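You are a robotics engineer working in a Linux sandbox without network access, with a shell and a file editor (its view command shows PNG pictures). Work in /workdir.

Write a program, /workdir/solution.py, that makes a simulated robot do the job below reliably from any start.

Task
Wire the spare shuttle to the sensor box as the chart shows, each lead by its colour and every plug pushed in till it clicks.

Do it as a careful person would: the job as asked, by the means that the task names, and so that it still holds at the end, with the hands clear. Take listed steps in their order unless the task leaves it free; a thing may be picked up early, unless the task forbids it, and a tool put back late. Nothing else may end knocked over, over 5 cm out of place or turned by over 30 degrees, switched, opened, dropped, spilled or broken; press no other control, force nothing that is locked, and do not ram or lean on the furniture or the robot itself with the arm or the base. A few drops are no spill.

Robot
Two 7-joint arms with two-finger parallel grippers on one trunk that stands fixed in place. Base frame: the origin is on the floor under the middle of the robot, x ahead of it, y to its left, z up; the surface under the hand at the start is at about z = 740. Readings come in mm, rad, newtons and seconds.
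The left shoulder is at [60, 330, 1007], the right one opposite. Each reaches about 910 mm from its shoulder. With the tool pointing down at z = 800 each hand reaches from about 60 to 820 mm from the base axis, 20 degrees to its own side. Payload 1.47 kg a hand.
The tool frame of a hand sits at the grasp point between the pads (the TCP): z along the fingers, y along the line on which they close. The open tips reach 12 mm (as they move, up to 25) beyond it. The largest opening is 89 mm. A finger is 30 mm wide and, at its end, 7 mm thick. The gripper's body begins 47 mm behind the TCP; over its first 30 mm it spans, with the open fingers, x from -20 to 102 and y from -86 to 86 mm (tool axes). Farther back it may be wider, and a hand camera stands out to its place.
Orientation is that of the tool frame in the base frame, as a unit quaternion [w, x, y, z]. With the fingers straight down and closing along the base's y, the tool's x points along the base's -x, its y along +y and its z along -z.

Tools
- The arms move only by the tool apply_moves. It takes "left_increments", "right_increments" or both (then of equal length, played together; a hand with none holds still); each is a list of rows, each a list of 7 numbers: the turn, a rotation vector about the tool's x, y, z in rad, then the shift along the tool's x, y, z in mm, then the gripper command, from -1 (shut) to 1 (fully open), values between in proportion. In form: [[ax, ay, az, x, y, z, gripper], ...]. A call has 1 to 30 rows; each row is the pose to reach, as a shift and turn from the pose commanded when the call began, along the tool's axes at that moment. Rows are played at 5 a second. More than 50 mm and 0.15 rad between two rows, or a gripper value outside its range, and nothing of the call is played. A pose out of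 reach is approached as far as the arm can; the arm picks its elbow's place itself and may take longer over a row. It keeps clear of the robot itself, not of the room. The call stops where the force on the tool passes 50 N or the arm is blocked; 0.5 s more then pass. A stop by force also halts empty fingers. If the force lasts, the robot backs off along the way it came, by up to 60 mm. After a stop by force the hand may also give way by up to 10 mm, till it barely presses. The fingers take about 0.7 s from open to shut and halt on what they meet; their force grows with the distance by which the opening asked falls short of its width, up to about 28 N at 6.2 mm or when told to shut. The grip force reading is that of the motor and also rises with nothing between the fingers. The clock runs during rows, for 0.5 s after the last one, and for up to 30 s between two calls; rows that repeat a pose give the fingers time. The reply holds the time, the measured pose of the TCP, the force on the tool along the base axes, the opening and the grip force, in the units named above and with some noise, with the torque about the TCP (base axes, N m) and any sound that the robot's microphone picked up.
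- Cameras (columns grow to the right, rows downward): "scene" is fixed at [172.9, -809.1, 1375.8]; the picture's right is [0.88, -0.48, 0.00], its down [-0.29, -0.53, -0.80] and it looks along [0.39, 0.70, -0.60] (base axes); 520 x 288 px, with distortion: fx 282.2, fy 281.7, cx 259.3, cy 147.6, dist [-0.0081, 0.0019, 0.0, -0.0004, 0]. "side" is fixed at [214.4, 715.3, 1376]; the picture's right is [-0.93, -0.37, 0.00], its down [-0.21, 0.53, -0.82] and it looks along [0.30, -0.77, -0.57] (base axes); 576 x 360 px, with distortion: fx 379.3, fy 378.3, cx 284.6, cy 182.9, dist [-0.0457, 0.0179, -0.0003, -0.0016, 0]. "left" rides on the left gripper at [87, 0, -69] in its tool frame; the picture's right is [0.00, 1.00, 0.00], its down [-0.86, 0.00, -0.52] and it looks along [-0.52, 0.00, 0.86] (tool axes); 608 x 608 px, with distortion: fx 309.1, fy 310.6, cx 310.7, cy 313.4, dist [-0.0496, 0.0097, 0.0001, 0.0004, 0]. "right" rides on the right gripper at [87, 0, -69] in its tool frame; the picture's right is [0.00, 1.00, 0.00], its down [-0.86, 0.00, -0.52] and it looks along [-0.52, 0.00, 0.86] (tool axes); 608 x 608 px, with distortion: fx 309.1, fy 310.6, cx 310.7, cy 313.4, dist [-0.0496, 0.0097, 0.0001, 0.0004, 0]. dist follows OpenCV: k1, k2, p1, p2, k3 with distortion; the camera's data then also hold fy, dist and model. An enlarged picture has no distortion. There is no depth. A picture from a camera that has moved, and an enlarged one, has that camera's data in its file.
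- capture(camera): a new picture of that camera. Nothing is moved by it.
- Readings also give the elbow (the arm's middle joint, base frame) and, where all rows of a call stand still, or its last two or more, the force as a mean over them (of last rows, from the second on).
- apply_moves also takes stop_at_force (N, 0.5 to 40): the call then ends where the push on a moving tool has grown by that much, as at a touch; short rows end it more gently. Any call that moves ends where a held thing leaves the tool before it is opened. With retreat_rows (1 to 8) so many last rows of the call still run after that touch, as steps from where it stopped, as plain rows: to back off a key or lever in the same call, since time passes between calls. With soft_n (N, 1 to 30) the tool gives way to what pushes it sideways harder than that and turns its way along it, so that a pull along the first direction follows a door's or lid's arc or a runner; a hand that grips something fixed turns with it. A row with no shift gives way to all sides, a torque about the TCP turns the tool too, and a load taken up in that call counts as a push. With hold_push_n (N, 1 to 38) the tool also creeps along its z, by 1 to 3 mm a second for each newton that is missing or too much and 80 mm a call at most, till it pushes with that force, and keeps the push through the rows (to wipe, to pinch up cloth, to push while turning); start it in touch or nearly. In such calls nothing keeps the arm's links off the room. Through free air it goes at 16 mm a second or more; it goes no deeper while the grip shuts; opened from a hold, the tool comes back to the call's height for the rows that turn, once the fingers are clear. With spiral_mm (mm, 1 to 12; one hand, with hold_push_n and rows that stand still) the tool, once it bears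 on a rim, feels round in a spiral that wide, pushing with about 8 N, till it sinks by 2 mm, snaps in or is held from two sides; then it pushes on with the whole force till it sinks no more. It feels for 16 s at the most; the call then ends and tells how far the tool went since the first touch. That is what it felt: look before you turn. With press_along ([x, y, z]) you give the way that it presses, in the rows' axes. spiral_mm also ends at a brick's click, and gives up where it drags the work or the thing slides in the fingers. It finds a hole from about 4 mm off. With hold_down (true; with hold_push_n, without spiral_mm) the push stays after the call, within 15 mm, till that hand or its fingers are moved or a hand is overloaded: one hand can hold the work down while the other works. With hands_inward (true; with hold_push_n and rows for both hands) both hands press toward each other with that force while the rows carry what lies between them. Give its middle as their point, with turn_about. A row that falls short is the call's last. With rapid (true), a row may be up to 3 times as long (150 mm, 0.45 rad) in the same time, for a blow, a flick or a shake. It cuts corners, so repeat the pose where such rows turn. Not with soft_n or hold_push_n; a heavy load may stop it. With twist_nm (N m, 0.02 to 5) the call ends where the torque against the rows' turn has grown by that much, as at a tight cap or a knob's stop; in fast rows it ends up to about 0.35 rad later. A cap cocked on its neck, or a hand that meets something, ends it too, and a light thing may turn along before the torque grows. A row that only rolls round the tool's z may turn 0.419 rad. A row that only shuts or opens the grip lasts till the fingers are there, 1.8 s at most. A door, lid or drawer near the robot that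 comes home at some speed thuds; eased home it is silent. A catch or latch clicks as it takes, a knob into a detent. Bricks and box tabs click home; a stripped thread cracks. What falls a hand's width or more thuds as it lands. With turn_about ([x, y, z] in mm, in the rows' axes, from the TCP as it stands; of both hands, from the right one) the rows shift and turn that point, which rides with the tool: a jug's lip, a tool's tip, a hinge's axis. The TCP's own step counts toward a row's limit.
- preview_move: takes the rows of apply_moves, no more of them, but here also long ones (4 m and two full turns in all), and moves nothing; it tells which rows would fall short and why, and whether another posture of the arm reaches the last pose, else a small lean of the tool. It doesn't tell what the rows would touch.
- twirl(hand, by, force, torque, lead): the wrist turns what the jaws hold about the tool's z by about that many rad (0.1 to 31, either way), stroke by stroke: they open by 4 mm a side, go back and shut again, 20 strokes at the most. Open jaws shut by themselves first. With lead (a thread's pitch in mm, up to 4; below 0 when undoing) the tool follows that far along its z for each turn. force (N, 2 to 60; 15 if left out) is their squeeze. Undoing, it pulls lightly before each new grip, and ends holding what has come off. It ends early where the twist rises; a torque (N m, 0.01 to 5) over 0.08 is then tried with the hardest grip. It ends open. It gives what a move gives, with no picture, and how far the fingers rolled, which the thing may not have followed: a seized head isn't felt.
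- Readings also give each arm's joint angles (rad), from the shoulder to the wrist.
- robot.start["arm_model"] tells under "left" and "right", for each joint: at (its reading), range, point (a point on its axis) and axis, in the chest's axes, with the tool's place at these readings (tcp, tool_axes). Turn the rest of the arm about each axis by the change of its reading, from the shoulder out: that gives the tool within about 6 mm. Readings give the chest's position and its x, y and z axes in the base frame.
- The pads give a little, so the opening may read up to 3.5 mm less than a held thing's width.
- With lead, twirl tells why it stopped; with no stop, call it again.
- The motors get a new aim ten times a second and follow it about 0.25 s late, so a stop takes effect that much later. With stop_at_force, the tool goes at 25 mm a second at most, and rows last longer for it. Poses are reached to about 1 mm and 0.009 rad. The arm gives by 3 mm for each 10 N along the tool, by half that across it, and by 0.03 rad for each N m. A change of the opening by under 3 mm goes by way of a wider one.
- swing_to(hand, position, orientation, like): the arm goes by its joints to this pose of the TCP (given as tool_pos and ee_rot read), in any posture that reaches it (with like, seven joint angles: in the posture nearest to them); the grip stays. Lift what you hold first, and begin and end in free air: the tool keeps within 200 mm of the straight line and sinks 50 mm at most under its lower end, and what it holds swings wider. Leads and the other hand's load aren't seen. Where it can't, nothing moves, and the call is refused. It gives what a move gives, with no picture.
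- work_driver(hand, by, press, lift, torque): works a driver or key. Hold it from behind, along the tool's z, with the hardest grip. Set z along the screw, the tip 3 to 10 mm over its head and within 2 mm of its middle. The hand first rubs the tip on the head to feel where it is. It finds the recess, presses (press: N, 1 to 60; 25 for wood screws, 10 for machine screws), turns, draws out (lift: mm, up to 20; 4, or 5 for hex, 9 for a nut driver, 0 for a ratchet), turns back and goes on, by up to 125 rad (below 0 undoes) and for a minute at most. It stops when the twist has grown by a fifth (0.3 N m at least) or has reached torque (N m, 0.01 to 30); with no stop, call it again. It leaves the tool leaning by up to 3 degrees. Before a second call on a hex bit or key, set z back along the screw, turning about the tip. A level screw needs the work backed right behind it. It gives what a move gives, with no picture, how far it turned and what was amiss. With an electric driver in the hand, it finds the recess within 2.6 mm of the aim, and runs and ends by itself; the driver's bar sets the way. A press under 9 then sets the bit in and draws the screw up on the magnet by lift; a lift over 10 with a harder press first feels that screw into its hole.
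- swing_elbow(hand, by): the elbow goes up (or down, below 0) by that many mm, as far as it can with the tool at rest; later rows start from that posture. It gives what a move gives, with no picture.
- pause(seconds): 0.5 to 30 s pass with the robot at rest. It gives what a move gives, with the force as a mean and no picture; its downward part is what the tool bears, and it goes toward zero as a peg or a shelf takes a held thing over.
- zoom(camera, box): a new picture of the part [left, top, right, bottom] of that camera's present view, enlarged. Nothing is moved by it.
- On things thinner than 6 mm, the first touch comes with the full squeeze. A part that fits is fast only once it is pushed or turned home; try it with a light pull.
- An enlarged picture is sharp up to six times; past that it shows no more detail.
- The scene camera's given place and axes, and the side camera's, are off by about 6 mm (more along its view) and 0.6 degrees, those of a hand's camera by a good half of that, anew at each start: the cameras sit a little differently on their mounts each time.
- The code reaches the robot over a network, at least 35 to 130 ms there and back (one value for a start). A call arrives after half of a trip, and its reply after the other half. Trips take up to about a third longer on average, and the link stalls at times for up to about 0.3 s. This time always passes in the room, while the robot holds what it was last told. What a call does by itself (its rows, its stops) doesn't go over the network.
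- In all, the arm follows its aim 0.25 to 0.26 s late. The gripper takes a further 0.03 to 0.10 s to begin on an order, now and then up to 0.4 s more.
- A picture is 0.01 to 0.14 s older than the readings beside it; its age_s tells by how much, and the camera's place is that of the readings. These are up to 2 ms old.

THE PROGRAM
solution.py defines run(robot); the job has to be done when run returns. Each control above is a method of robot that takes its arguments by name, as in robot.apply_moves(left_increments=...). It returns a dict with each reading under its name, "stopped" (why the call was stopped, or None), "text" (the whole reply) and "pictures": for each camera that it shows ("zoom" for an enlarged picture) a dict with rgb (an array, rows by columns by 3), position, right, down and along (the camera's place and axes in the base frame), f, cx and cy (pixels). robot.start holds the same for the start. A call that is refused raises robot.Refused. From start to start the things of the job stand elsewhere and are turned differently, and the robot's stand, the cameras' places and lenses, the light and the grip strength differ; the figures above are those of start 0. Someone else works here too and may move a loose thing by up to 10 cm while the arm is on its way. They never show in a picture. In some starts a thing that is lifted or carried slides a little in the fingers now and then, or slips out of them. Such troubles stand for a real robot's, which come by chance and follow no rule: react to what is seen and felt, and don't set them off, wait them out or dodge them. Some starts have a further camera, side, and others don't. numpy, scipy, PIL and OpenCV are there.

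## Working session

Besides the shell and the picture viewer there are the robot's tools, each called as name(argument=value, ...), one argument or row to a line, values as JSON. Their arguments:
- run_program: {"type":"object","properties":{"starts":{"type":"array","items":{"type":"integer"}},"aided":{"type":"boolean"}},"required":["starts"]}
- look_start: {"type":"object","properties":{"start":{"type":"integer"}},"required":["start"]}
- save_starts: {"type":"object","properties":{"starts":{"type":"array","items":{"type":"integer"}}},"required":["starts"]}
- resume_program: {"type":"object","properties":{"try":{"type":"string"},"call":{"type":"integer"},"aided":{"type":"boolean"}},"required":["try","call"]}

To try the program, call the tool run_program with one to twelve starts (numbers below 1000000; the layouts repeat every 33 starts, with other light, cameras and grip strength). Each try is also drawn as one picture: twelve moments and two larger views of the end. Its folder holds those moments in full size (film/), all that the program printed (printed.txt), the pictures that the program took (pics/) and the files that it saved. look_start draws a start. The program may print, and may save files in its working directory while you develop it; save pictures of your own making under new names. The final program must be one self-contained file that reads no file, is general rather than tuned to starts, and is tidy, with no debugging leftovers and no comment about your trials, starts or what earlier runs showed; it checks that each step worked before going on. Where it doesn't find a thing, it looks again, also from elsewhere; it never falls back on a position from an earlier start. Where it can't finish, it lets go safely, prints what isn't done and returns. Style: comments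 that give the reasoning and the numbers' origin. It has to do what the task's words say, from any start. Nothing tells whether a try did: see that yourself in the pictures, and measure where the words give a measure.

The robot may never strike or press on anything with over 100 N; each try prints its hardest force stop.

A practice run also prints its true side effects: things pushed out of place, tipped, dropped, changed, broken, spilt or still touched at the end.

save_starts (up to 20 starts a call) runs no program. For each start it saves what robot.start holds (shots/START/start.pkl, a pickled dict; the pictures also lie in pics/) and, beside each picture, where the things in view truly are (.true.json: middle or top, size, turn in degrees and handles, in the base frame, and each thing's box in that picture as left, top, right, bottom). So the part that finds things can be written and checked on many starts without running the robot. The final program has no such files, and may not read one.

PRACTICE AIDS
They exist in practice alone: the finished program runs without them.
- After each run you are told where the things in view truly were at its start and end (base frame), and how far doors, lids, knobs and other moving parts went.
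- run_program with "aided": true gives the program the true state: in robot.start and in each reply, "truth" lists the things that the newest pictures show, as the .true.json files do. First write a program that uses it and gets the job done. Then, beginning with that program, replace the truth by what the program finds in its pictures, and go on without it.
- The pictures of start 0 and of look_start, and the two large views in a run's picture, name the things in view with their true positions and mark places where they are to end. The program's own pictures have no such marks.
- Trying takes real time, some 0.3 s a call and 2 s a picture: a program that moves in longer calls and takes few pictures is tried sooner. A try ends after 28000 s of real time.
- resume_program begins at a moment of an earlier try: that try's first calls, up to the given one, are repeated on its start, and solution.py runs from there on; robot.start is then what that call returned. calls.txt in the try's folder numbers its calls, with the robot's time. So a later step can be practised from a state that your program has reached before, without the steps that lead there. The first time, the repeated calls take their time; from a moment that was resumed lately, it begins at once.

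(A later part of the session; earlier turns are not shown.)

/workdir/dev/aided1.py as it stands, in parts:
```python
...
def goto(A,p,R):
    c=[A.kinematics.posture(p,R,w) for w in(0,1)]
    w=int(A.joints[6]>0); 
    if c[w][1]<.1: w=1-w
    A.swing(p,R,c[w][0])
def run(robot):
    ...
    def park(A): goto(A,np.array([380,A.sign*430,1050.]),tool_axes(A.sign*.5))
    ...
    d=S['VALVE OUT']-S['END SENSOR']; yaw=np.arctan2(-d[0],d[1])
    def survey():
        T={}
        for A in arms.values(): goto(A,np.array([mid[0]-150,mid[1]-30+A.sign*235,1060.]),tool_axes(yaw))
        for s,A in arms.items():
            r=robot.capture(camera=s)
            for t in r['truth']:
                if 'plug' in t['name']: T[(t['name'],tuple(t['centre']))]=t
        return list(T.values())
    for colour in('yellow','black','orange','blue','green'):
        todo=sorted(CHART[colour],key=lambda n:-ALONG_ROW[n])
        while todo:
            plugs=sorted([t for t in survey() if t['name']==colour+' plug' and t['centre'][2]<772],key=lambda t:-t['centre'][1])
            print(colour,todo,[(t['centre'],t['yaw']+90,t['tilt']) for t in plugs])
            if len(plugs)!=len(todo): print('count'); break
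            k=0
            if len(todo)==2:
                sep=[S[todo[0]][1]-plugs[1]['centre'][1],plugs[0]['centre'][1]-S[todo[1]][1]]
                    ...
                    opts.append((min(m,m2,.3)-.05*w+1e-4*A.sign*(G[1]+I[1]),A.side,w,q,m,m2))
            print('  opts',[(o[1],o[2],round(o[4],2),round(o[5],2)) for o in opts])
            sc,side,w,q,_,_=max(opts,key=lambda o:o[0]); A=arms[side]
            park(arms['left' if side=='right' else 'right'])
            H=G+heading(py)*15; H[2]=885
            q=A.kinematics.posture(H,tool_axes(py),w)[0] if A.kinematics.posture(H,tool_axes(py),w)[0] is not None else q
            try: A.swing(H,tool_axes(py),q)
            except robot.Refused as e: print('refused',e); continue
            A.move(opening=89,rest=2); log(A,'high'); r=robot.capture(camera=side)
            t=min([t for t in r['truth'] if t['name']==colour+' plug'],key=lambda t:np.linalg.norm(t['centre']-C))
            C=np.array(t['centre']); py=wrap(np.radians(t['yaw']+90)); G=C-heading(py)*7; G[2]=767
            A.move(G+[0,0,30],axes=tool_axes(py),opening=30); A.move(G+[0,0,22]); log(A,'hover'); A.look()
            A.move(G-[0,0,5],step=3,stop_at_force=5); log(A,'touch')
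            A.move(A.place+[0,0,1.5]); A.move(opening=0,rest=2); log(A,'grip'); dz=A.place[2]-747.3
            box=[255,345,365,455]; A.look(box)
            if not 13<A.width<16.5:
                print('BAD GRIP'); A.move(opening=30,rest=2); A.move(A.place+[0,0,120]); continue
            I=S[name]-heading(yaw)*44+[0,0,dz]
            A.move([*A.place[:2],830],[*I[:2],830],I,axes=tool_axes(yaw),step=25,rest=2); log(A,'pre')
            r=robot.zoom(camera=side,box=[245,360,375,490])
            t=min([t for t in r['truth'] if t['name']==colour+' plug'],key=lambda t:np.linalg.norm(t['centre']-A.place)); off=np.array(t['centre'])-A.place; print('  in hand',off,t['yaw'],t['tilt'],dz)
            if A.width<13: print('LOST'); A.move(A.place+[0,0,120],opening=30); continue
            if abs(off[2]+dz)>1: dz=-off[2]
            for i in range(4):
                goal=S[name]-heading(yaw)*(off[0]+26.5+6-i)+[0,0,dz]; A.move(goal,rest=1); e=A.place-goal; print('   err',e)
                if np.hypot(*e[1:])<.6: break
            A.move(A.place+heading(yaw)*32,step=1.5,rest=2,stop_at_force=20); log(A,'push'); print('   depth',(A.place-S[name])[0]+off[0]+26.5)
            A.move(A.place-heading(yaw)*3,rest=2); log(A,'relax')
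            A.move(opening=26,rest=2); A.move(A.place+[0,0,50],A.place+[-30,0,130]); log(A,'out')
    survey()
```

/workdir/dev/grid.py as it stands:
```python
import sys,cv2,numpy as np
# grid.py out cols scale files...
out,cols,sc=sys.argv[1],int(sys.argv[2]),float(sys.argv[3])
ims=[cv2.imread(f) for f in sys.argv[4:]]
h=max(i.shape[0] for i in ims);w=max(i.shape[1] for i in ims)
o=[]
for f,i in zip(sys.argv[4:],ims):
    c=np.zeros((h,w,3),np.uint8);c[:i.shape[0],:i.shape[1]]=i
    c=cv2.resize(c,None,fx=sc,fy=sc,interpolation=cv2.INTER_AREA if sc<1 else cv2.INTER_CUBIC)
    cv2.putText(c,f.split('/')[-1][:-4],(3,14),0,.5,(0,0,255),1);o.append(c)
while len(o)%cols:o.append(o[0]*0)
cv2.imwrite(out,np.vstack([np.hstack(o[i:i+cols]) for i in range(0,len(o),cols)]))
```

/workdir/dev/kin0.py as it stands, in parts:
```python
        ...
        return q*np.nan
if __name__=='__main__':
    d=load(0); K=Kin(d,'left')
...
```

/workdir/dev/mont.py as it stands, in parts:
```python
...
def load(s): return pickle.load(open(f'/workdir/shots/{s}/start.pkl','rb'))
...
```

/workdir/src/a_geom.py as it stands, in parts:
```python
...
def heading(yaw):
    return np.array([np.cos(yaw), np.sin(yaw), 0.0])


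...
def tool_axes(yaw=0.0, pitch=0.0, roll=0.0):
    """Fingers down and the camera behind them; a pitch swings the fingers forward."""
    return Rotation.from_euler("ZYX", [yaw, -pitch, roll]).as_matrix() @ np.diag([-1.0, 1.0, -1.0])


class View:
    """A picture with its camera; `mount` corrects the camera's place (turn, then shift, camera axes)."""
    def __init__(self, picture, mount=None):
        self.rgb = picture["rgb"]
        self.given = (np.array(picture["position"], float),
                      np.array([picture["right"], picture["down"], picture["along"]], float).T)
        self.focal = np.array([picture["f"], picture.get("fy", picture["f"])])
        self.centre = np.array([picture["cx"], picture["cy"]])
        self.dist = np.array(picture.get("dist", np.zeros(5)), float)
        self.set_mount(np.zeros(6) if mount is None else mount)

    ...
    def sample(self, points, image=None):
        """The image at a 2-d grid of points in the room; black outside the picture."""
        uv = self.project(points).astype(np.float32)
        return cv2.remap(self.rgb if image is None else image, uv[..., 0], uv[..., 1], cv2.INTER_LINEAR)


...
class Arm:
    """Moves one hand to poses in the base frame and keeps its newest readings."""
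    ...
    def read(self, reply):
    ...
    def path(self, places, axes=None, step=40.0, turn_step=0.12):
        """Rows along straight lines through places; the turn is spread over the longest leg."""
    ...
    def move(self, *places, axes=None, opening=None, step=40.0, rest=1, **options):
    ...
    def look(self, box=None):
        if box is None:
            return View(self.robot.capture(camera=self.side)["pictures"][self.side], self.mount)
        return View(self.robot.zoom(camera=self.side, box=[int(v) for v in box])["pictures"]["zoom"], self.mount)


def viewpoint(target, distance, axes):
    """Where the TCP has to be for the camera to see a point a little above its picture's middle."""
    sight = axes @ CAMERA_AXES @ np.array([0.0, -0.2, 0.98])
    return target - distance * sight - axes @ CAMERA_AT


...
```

View /workdir/runs/008_start0/film.png

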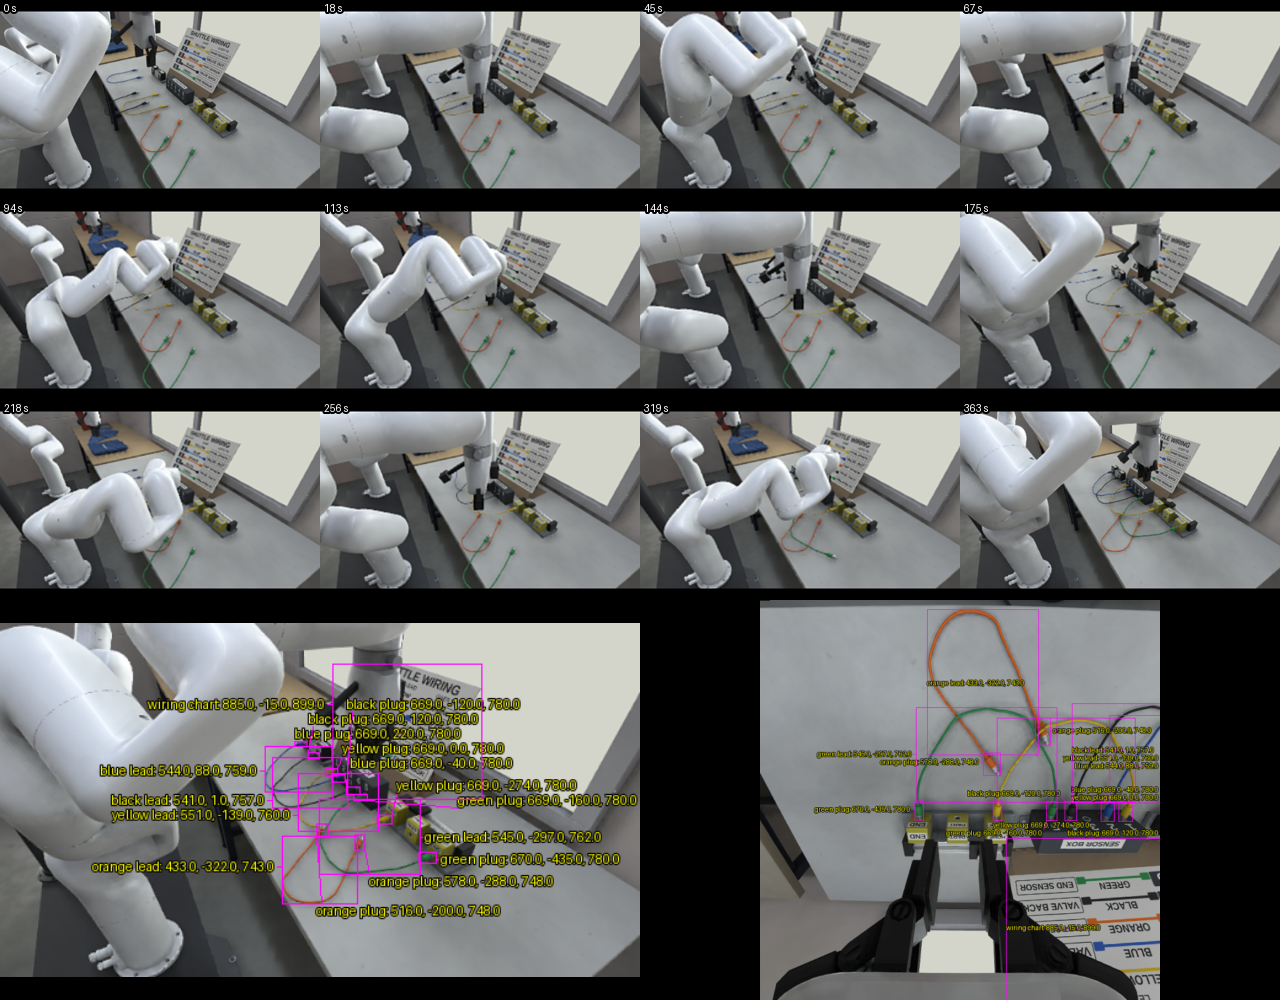

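```bash
cd /workdir; cat > dev/top.py <<'E'
import sys,glob,json,pickle,numpy as np,cv2
sys.path.insert(0,'/workdir/src'); from a_geom import *
def ldpic(f):
    p=json.load(open(f[:-4]+'.json'));p['rgb']=cv2.imread(f)[...,::-1].copy();return p
def surveys(run):
    mounts,S=pickle.load(open(run+'/cal.pkl','rb'))[:2]; o=[]
    for f in sorted(glob.glob(run+'/pics/*_left.png')+glob.glob(run+'/pics/*_right.png')):
        p=ldpic(f); side=f.split('_')[-1][:-4]
        if abs(p['position'][2]-1129)<3 and p['along'][2]<-.8: o.append((f,side,View(p,mounts[side])))
    return S,o
if __name__=='__main__':
    run=sys.argv[1]; S,o=surveys(run); m=S['3']; ims=[]
    xs=np.arange(m[0]+20,m[0]-400,-1.5); ys=np.arange(m[1]+520,m[1]-560,-1.5)
    G=np.stack(np.broadcast_arrays(xs[:,None],ys[None],745.),-1)
    for a,b in zip(o[::2],o[1::2]):
        im=np.where((ys>m[1]-30)[None,:,None],a[2].sample(G),b[2].sample(G)); cv2.putText(im,a[0].split('/')[-1][:3],(3,15),0,.5,(255,0,0)); ims.append(im)
    while len(ims)%3: ims.append(ims[0]*0)
    cv2.imwrite('/workdir/dev/g.png',np.vstack([np.hstack(ims[i:i+3]) for i in range(0,len(ims),3)])[...,::-1])
E
python3 dev/top.py runs/008_start0
```

```text
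(no output)
```

View /workdir/dev/g.png

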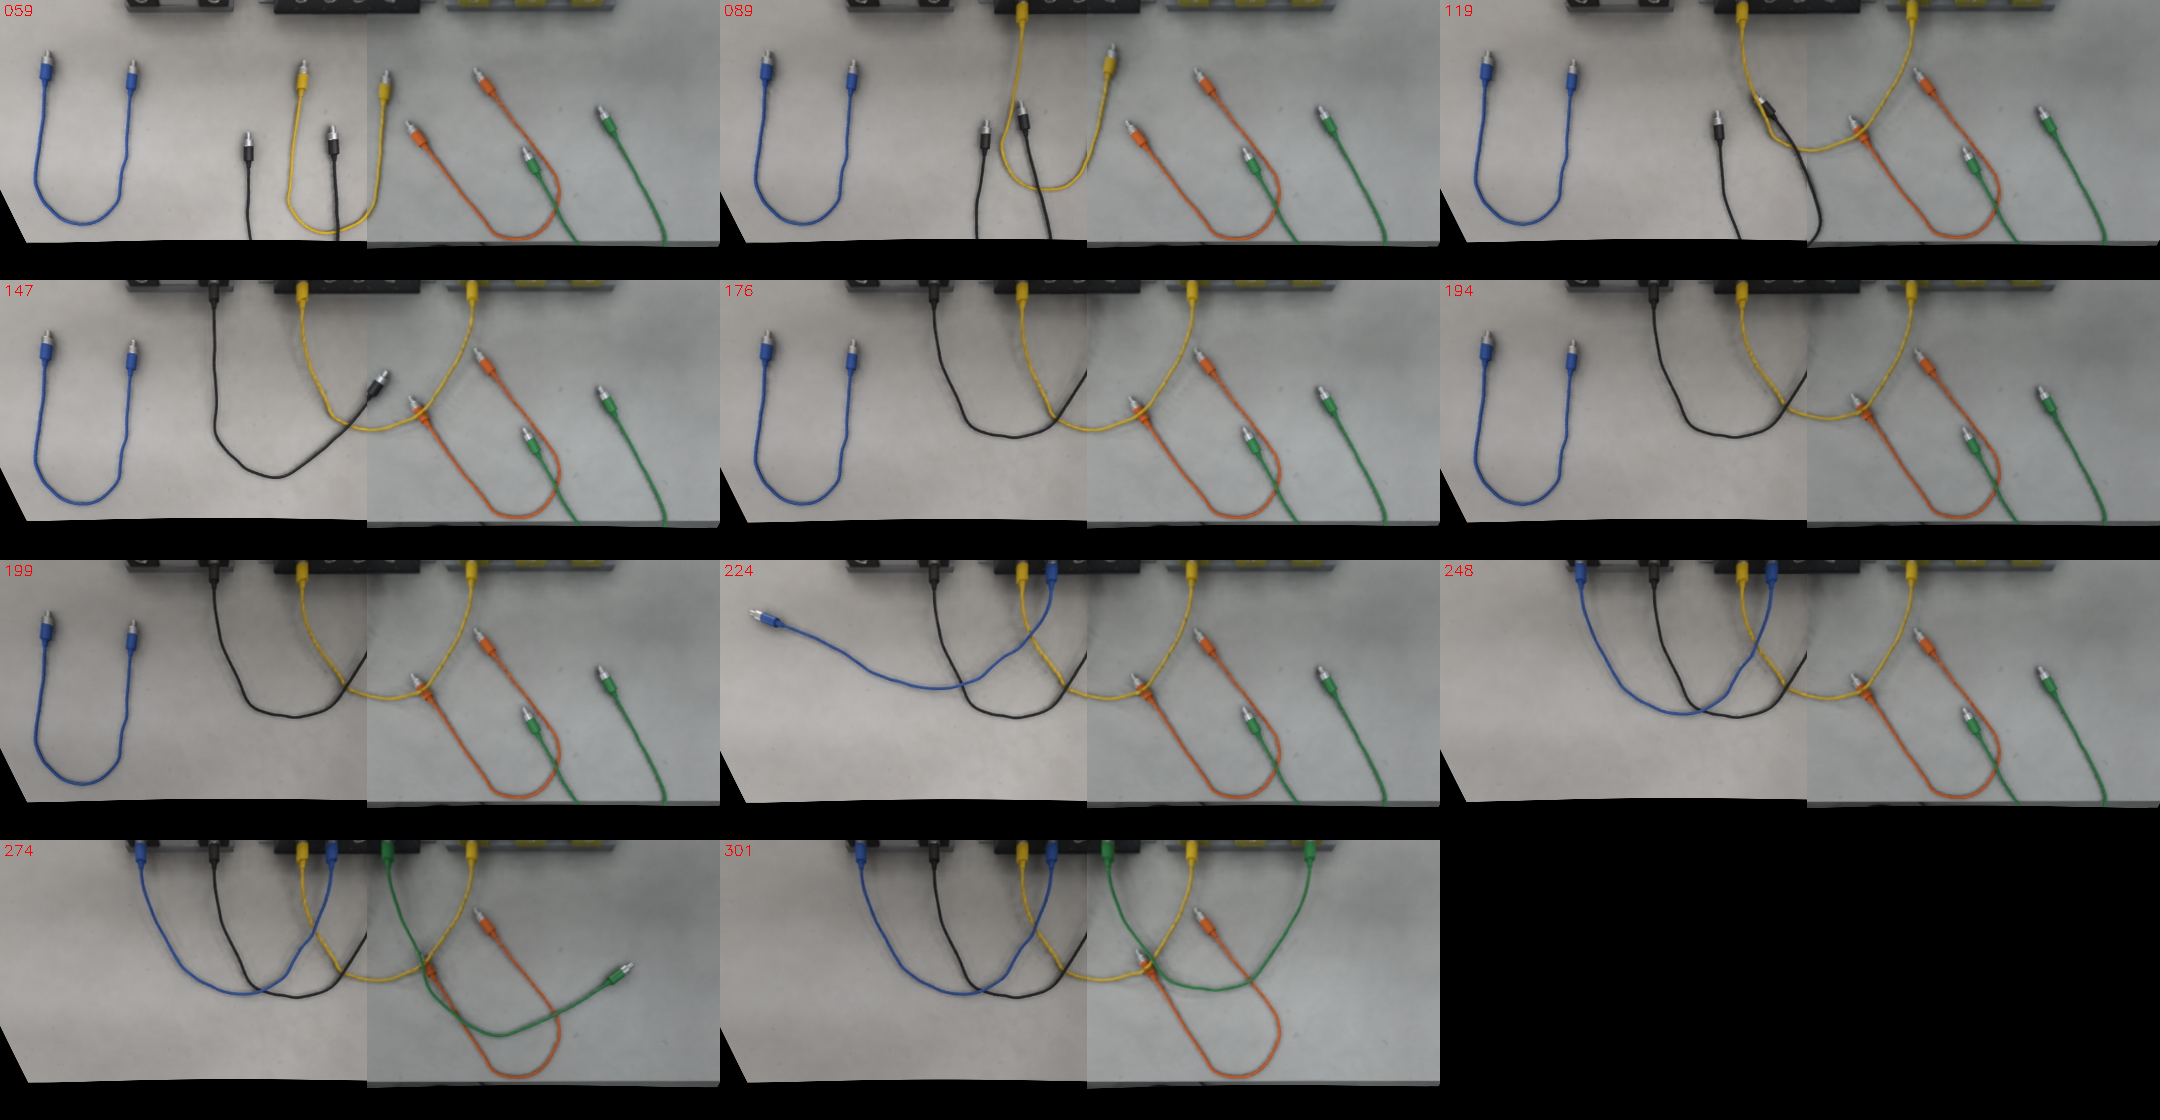

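```bash
cd /workdir; awk '$2>205 && $2<222' runs/008_start0/calls.txt; cat src/a_geom.py > solution.py; cat >> solution.py <<'E'

def log(A,tag):
    print(f"  {tag:8s} t={A.reply['clock']} {A.side} p={A.place} F={A.force} w={A.width}",A.reply.get('heard') or '',(A.reply['stopped'] or '')[:60],[(t['centre'],t['yaw']+90,t['tilt']) for t in A.reply['truth'] if t['name']=='orange plug'][:1])
def run(robot):
    np.set_printoptions(precision=1,suppress=True,linewidth=200)
    import pickle
    st=robot.start; r=robot.apply_moves(right_increments=[[0,0,0,0,0,0,1.]]); 
    model=pickle.load(open('/workdir/shots/0/start.pkl','rb'))['arm_model'] if 'arm_model' not in st else st['arm_model']
    robot.start=dict(r,arm_model=model)
    A=Arm(robot,'right'); A.look()
    py=np.radians(34); C=np.array([506,-189,767.]); h=heading(py); G=C-7*h
    L=G-h*38
    A.move(L+[0,0,40],axes=tool_axes(py),opening=28); A.move(L+[0,0,22]); A.look()
    A.move(L-[0,0,5],step=3,stop_at_force=5); log(A,'touch'); A.look()
    A.move(A.place+[0,0,2]); z=A.place[2]
    A.move([*G[:2],z],step=4,stop_at_force=8); log(A,'slid'); A.look()
    A.move(opening=0,rest=2); log(A,'grip'); A.look()
    A.move(A.place+[0,0,60],step=10); log(A,'lift'); A.look()
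    A.move([640,-80,830],axes=tool_axes(0),step=20); log(A,'carry'); A.look()
E
```

```text
147 205.5 s swing_to
148 207.5 s swing_to
149 207.6 s capture
150 207.7 s capture
151 210.3 s swing_to
152 211.8 s swing_to
153 213.6 s apply_moves
154 213.7 s capture
155 215.1 s apply_moves
156 216.1 s apply_moves
157 216.2 s capture
158 218.3 s apply_moves
159 219.3 s apply_moves
160 221.1 s apply_moves
161 221.4 s zoom
```

resume_program(
  try="008_start0",
  call=154,
  aided=true,
)

```text
start 0: the program ran to its end; ended at 231 s after 16 calls; force stops 0; side effects: sr orange lead a is still touched; sr yellow lead is still touched; picture: runs/009_start0/film.png
truly, at the start (base frame, mm): yellow lead middle [442.0, -60.0, 743.0]; yellow plug middle [586.0, -12.0, 747.0], turned -97.0 degrees; yellow plug middle [571.0, -139.0, 747.0], turned -97.0 degrees; blue lead middle [457.0, 321.0, 743.0]; blue plug middle [601.0, 369.0, 747.0], turned -96.0 degrees; blue plug middle [587.0, 242.0, 747.0], turned -96.0 degrees; orange lead middle [430.0, -321.0, 743.0]; orange plug middle [500.0, -186.0, 747.0], turned -53.0 degrees; orange plug middle [578.0, -288.0, 747.0], turned -53.0 degrees; black lead middle [348.0, -1.0, 740.0]; black plug middle [480.0, 69.0, 747.0], turned -90.0 degrees; black plug middle [490.0, -58.0, 747.0], turned -87.0 degrees; green lead middle [370.0, -481.0, 741.0]; green plug middle [460.0, -357.0, 748.0], turned -61.0 degrees; green plug middle [521.0, -470.0, 747.0], turned -61.0 degrees
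truly, at the end (base frame, mm): yellow lead middle [617.0, -97.0, 788.0]; yellow plug middle [669.0, 0.0, 780.0], turned -90.0 degrees; yellow plug middle [669.0, -272.0, 780.0], turned -98.0 degrees; blue lead middle [457.0, 321.0, 743.0]; blue plug middle [601.0, 369.0, 747.0], turned -96.0 degrees; blue plug middle [587.0, 242.0, 747.0], turned -96.0 degrees; orange lead middle [506.0, -224.0, 761.0]; orange plug middle [650.0, -80.0, 807.0], turned -90.0 degrees; orange plug middle [594.0, -311.0, 748.0], turned -65.0 degrees; black lead middle [545.0, 18.0, 762.0]; black plug middle [669.0, 120.0, 780.0], turned -90.0 degrees; black plug middle [669.0, -120.0, 780.0], turned -90.0 degrees; green lead middle [375.0, -458.0, 742.0]; green plug middle [456.0, -303.0, 748.0], turned -48.0 degrees; green plug middle [520.0, -462.0, 748.0], turned -57.0 degrees; wiring chart middle [885.0, -15.0, 899.0], turned -85.0 degrees
  touch    t=219.9 right p=[ 467.3 -211.6  765.2] F=[ 0.2 -0.2  1.2] w=28.6  stopped in row 10 (right hand): the force on the tool change [([506.0, -189.0, 748.0], 34.0, 90)]
  slid     t=224.1 right p=[ 500.6 -193.2  767. ] F=[-1.1  0.  -0.4] w=28.6   [([511.0, -188.0, 748.0], 36.0, 90)]
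  grip     t=225.6 right p=[ 500.4 -193.2  767.1] F=[-0.1  0.  -0.2] w=15.0   [([511.0, -186.0, 747.0], 34.0, 90)]
  lift     t=227.7 right p=[ 500.8 -192.7  828.5] F=[0.3 0.6 0.3] w=15.0   [([511.0, -186.0, 809.0], 34.0, 90)]
  carry    t=230.4 right p=[637.3 -80.  826.8] F=[-0.5 -2.7 -0.4] w=15.0   [([650.0, -80.0, 807.0], 0.0, 90)]
```

```bash
cd /workdir; P=runs/009_start0/pics; python3 dev/grid.py dev/g.png 4 .75 $(ls $P/*right.png | tail -7)
```

```text
(no output)
```

View /workdir/dev/g.png

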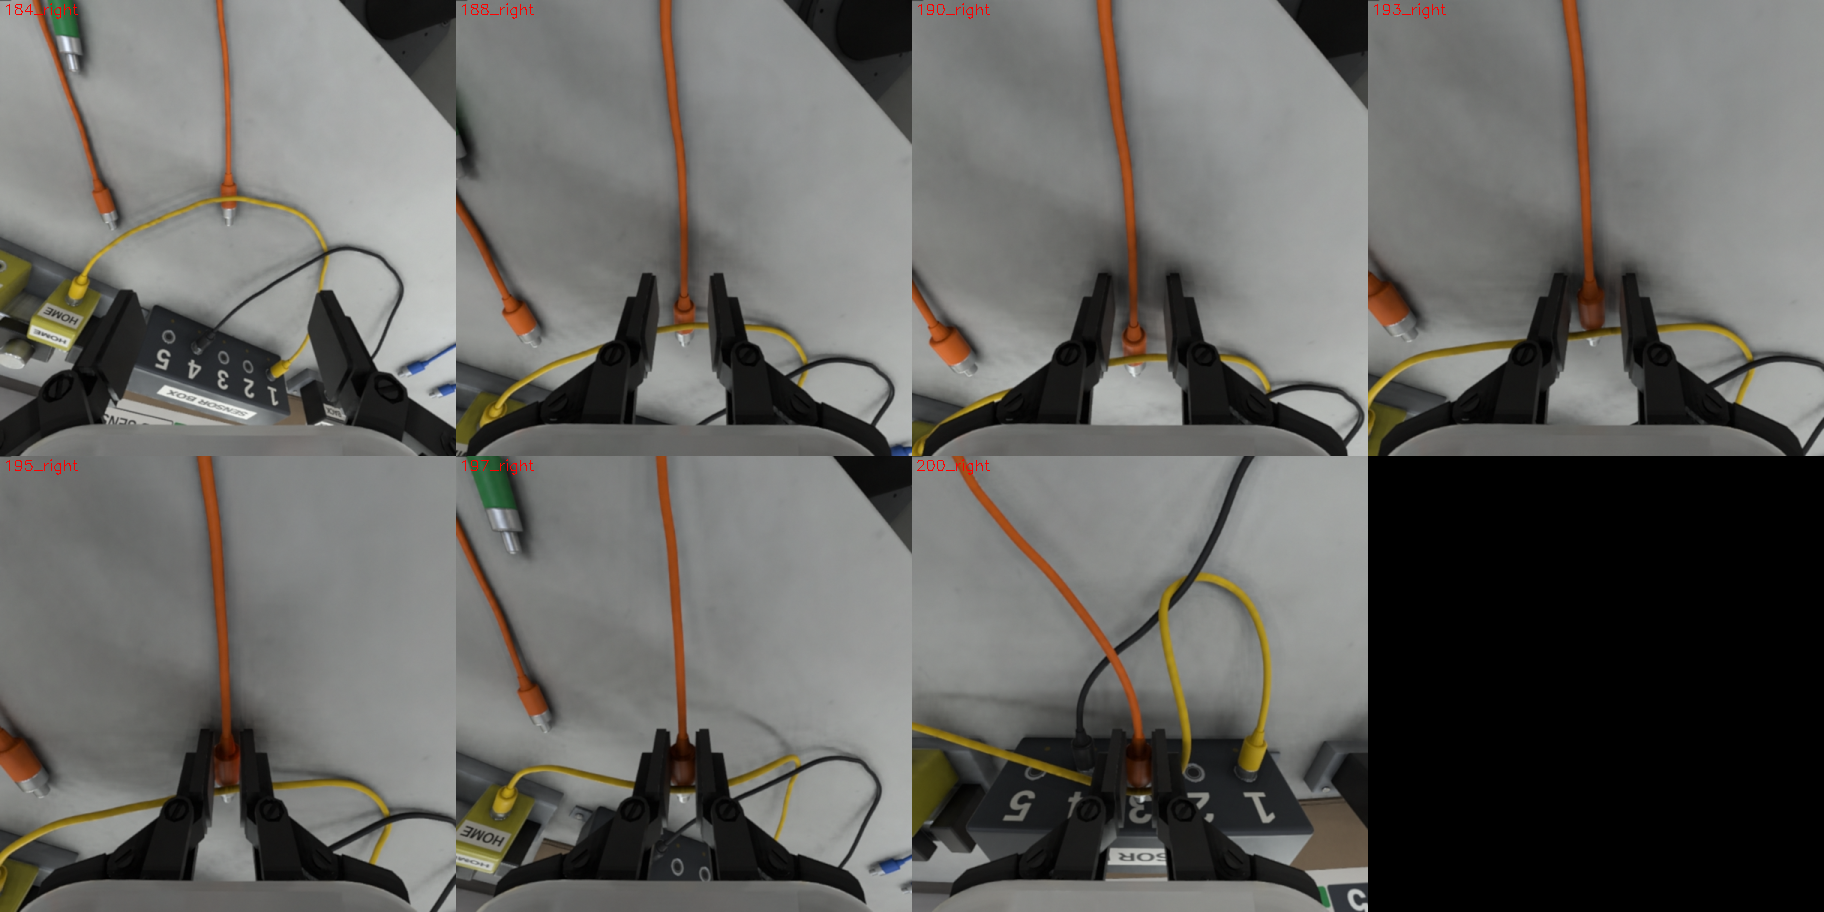

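```bash
cd /workdir; df -h /workdir | tail -1; du -sh runs/008_start0; cat > dev/rec.py <<'E'

import pickle, time
RECORDS=[]
_look=Arm.look
def _rec_look(self,box=None,tag=None):
    import sys
    r=self.robot.capture(camera=self.side) if box is None else self.robot.zoom(camera=self.side,box=[int(v) for v in box])
    p=r['pictures'][self.side if box is None else 'zoom']; self.truth=r.get('truth')
    RECORDS.append(dict(side=self.side,tag=tag or sys._getframe(1).f_code.co_name,truth=r.get('truth'),place=self.place,axes=self.axes,width=self.width,mount=self.mount,clock=self.reply.get('clock'),cam=p['position'],zoom=box is not None))
    pickle.dump(RECORDS,open('records.pkl','wb'))
    return View(p,self.mount)
Arm.look=_rec_look
E
python3 - <<'E'
s=open('/workdir/dev/aided1.py').read()
s=s.replace("""            r=robot.capture(camera=s)
            for t in r['truth']:""","""            A.look(tag='survey')
            for t in A.truth:""")
s=s.replace("r=robot.capture(camera=side)\n            t=min([t for t in r['truth']","A.look(tag='high')\n            t=min([t for t in A.truth")
s=s.replace("log(A,'hover'); A.look()","log(A,'hover')")
s=s.replace("box=[255,345,365,455]; A.look(box)","A.look([255,350,365,460],tag='grip')")
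s=s.replace("r=robot.zoom(camera=side,box=[245,360,375,490])\n            t=min([t for t in r['truth']","A.look([245,360,375,490],tag='pre')\n            t=min([t for t in A.truth")
s=s.replace("log(A,'push');","log(A,'push'); A.look([245,360,375,490],tag='in');")
s=s.replace("('yellow','black','orange','blue','green')","('orange','black','yellow','blue','green')")
s=s.replace("A.move(A.place-heading(yaw)*3,rest=2); log(A,'relax')\n            ","")
s=s.replace("    def survey():","""    A=arms['left' if mid[1]>0 else 'right']; R=tool_axes(0,1.0); goto(A,viewpoint(mid+[170,0,120],470,R),R); A.move(rest=2); log(A,'chart'); A.look(tag='chart'); A.look([160,100,460,400],tag='chart'); park(A)
    def survey():""")
open('/workdir/dev/aided2.py','w').write(s)
E
cat src/a_geom.py dev/rec.py dev/aided2.py > solution.py
```

```text
/dev/vda        252G  1.7G   80G   2% /
34M	runs/008_start0
```

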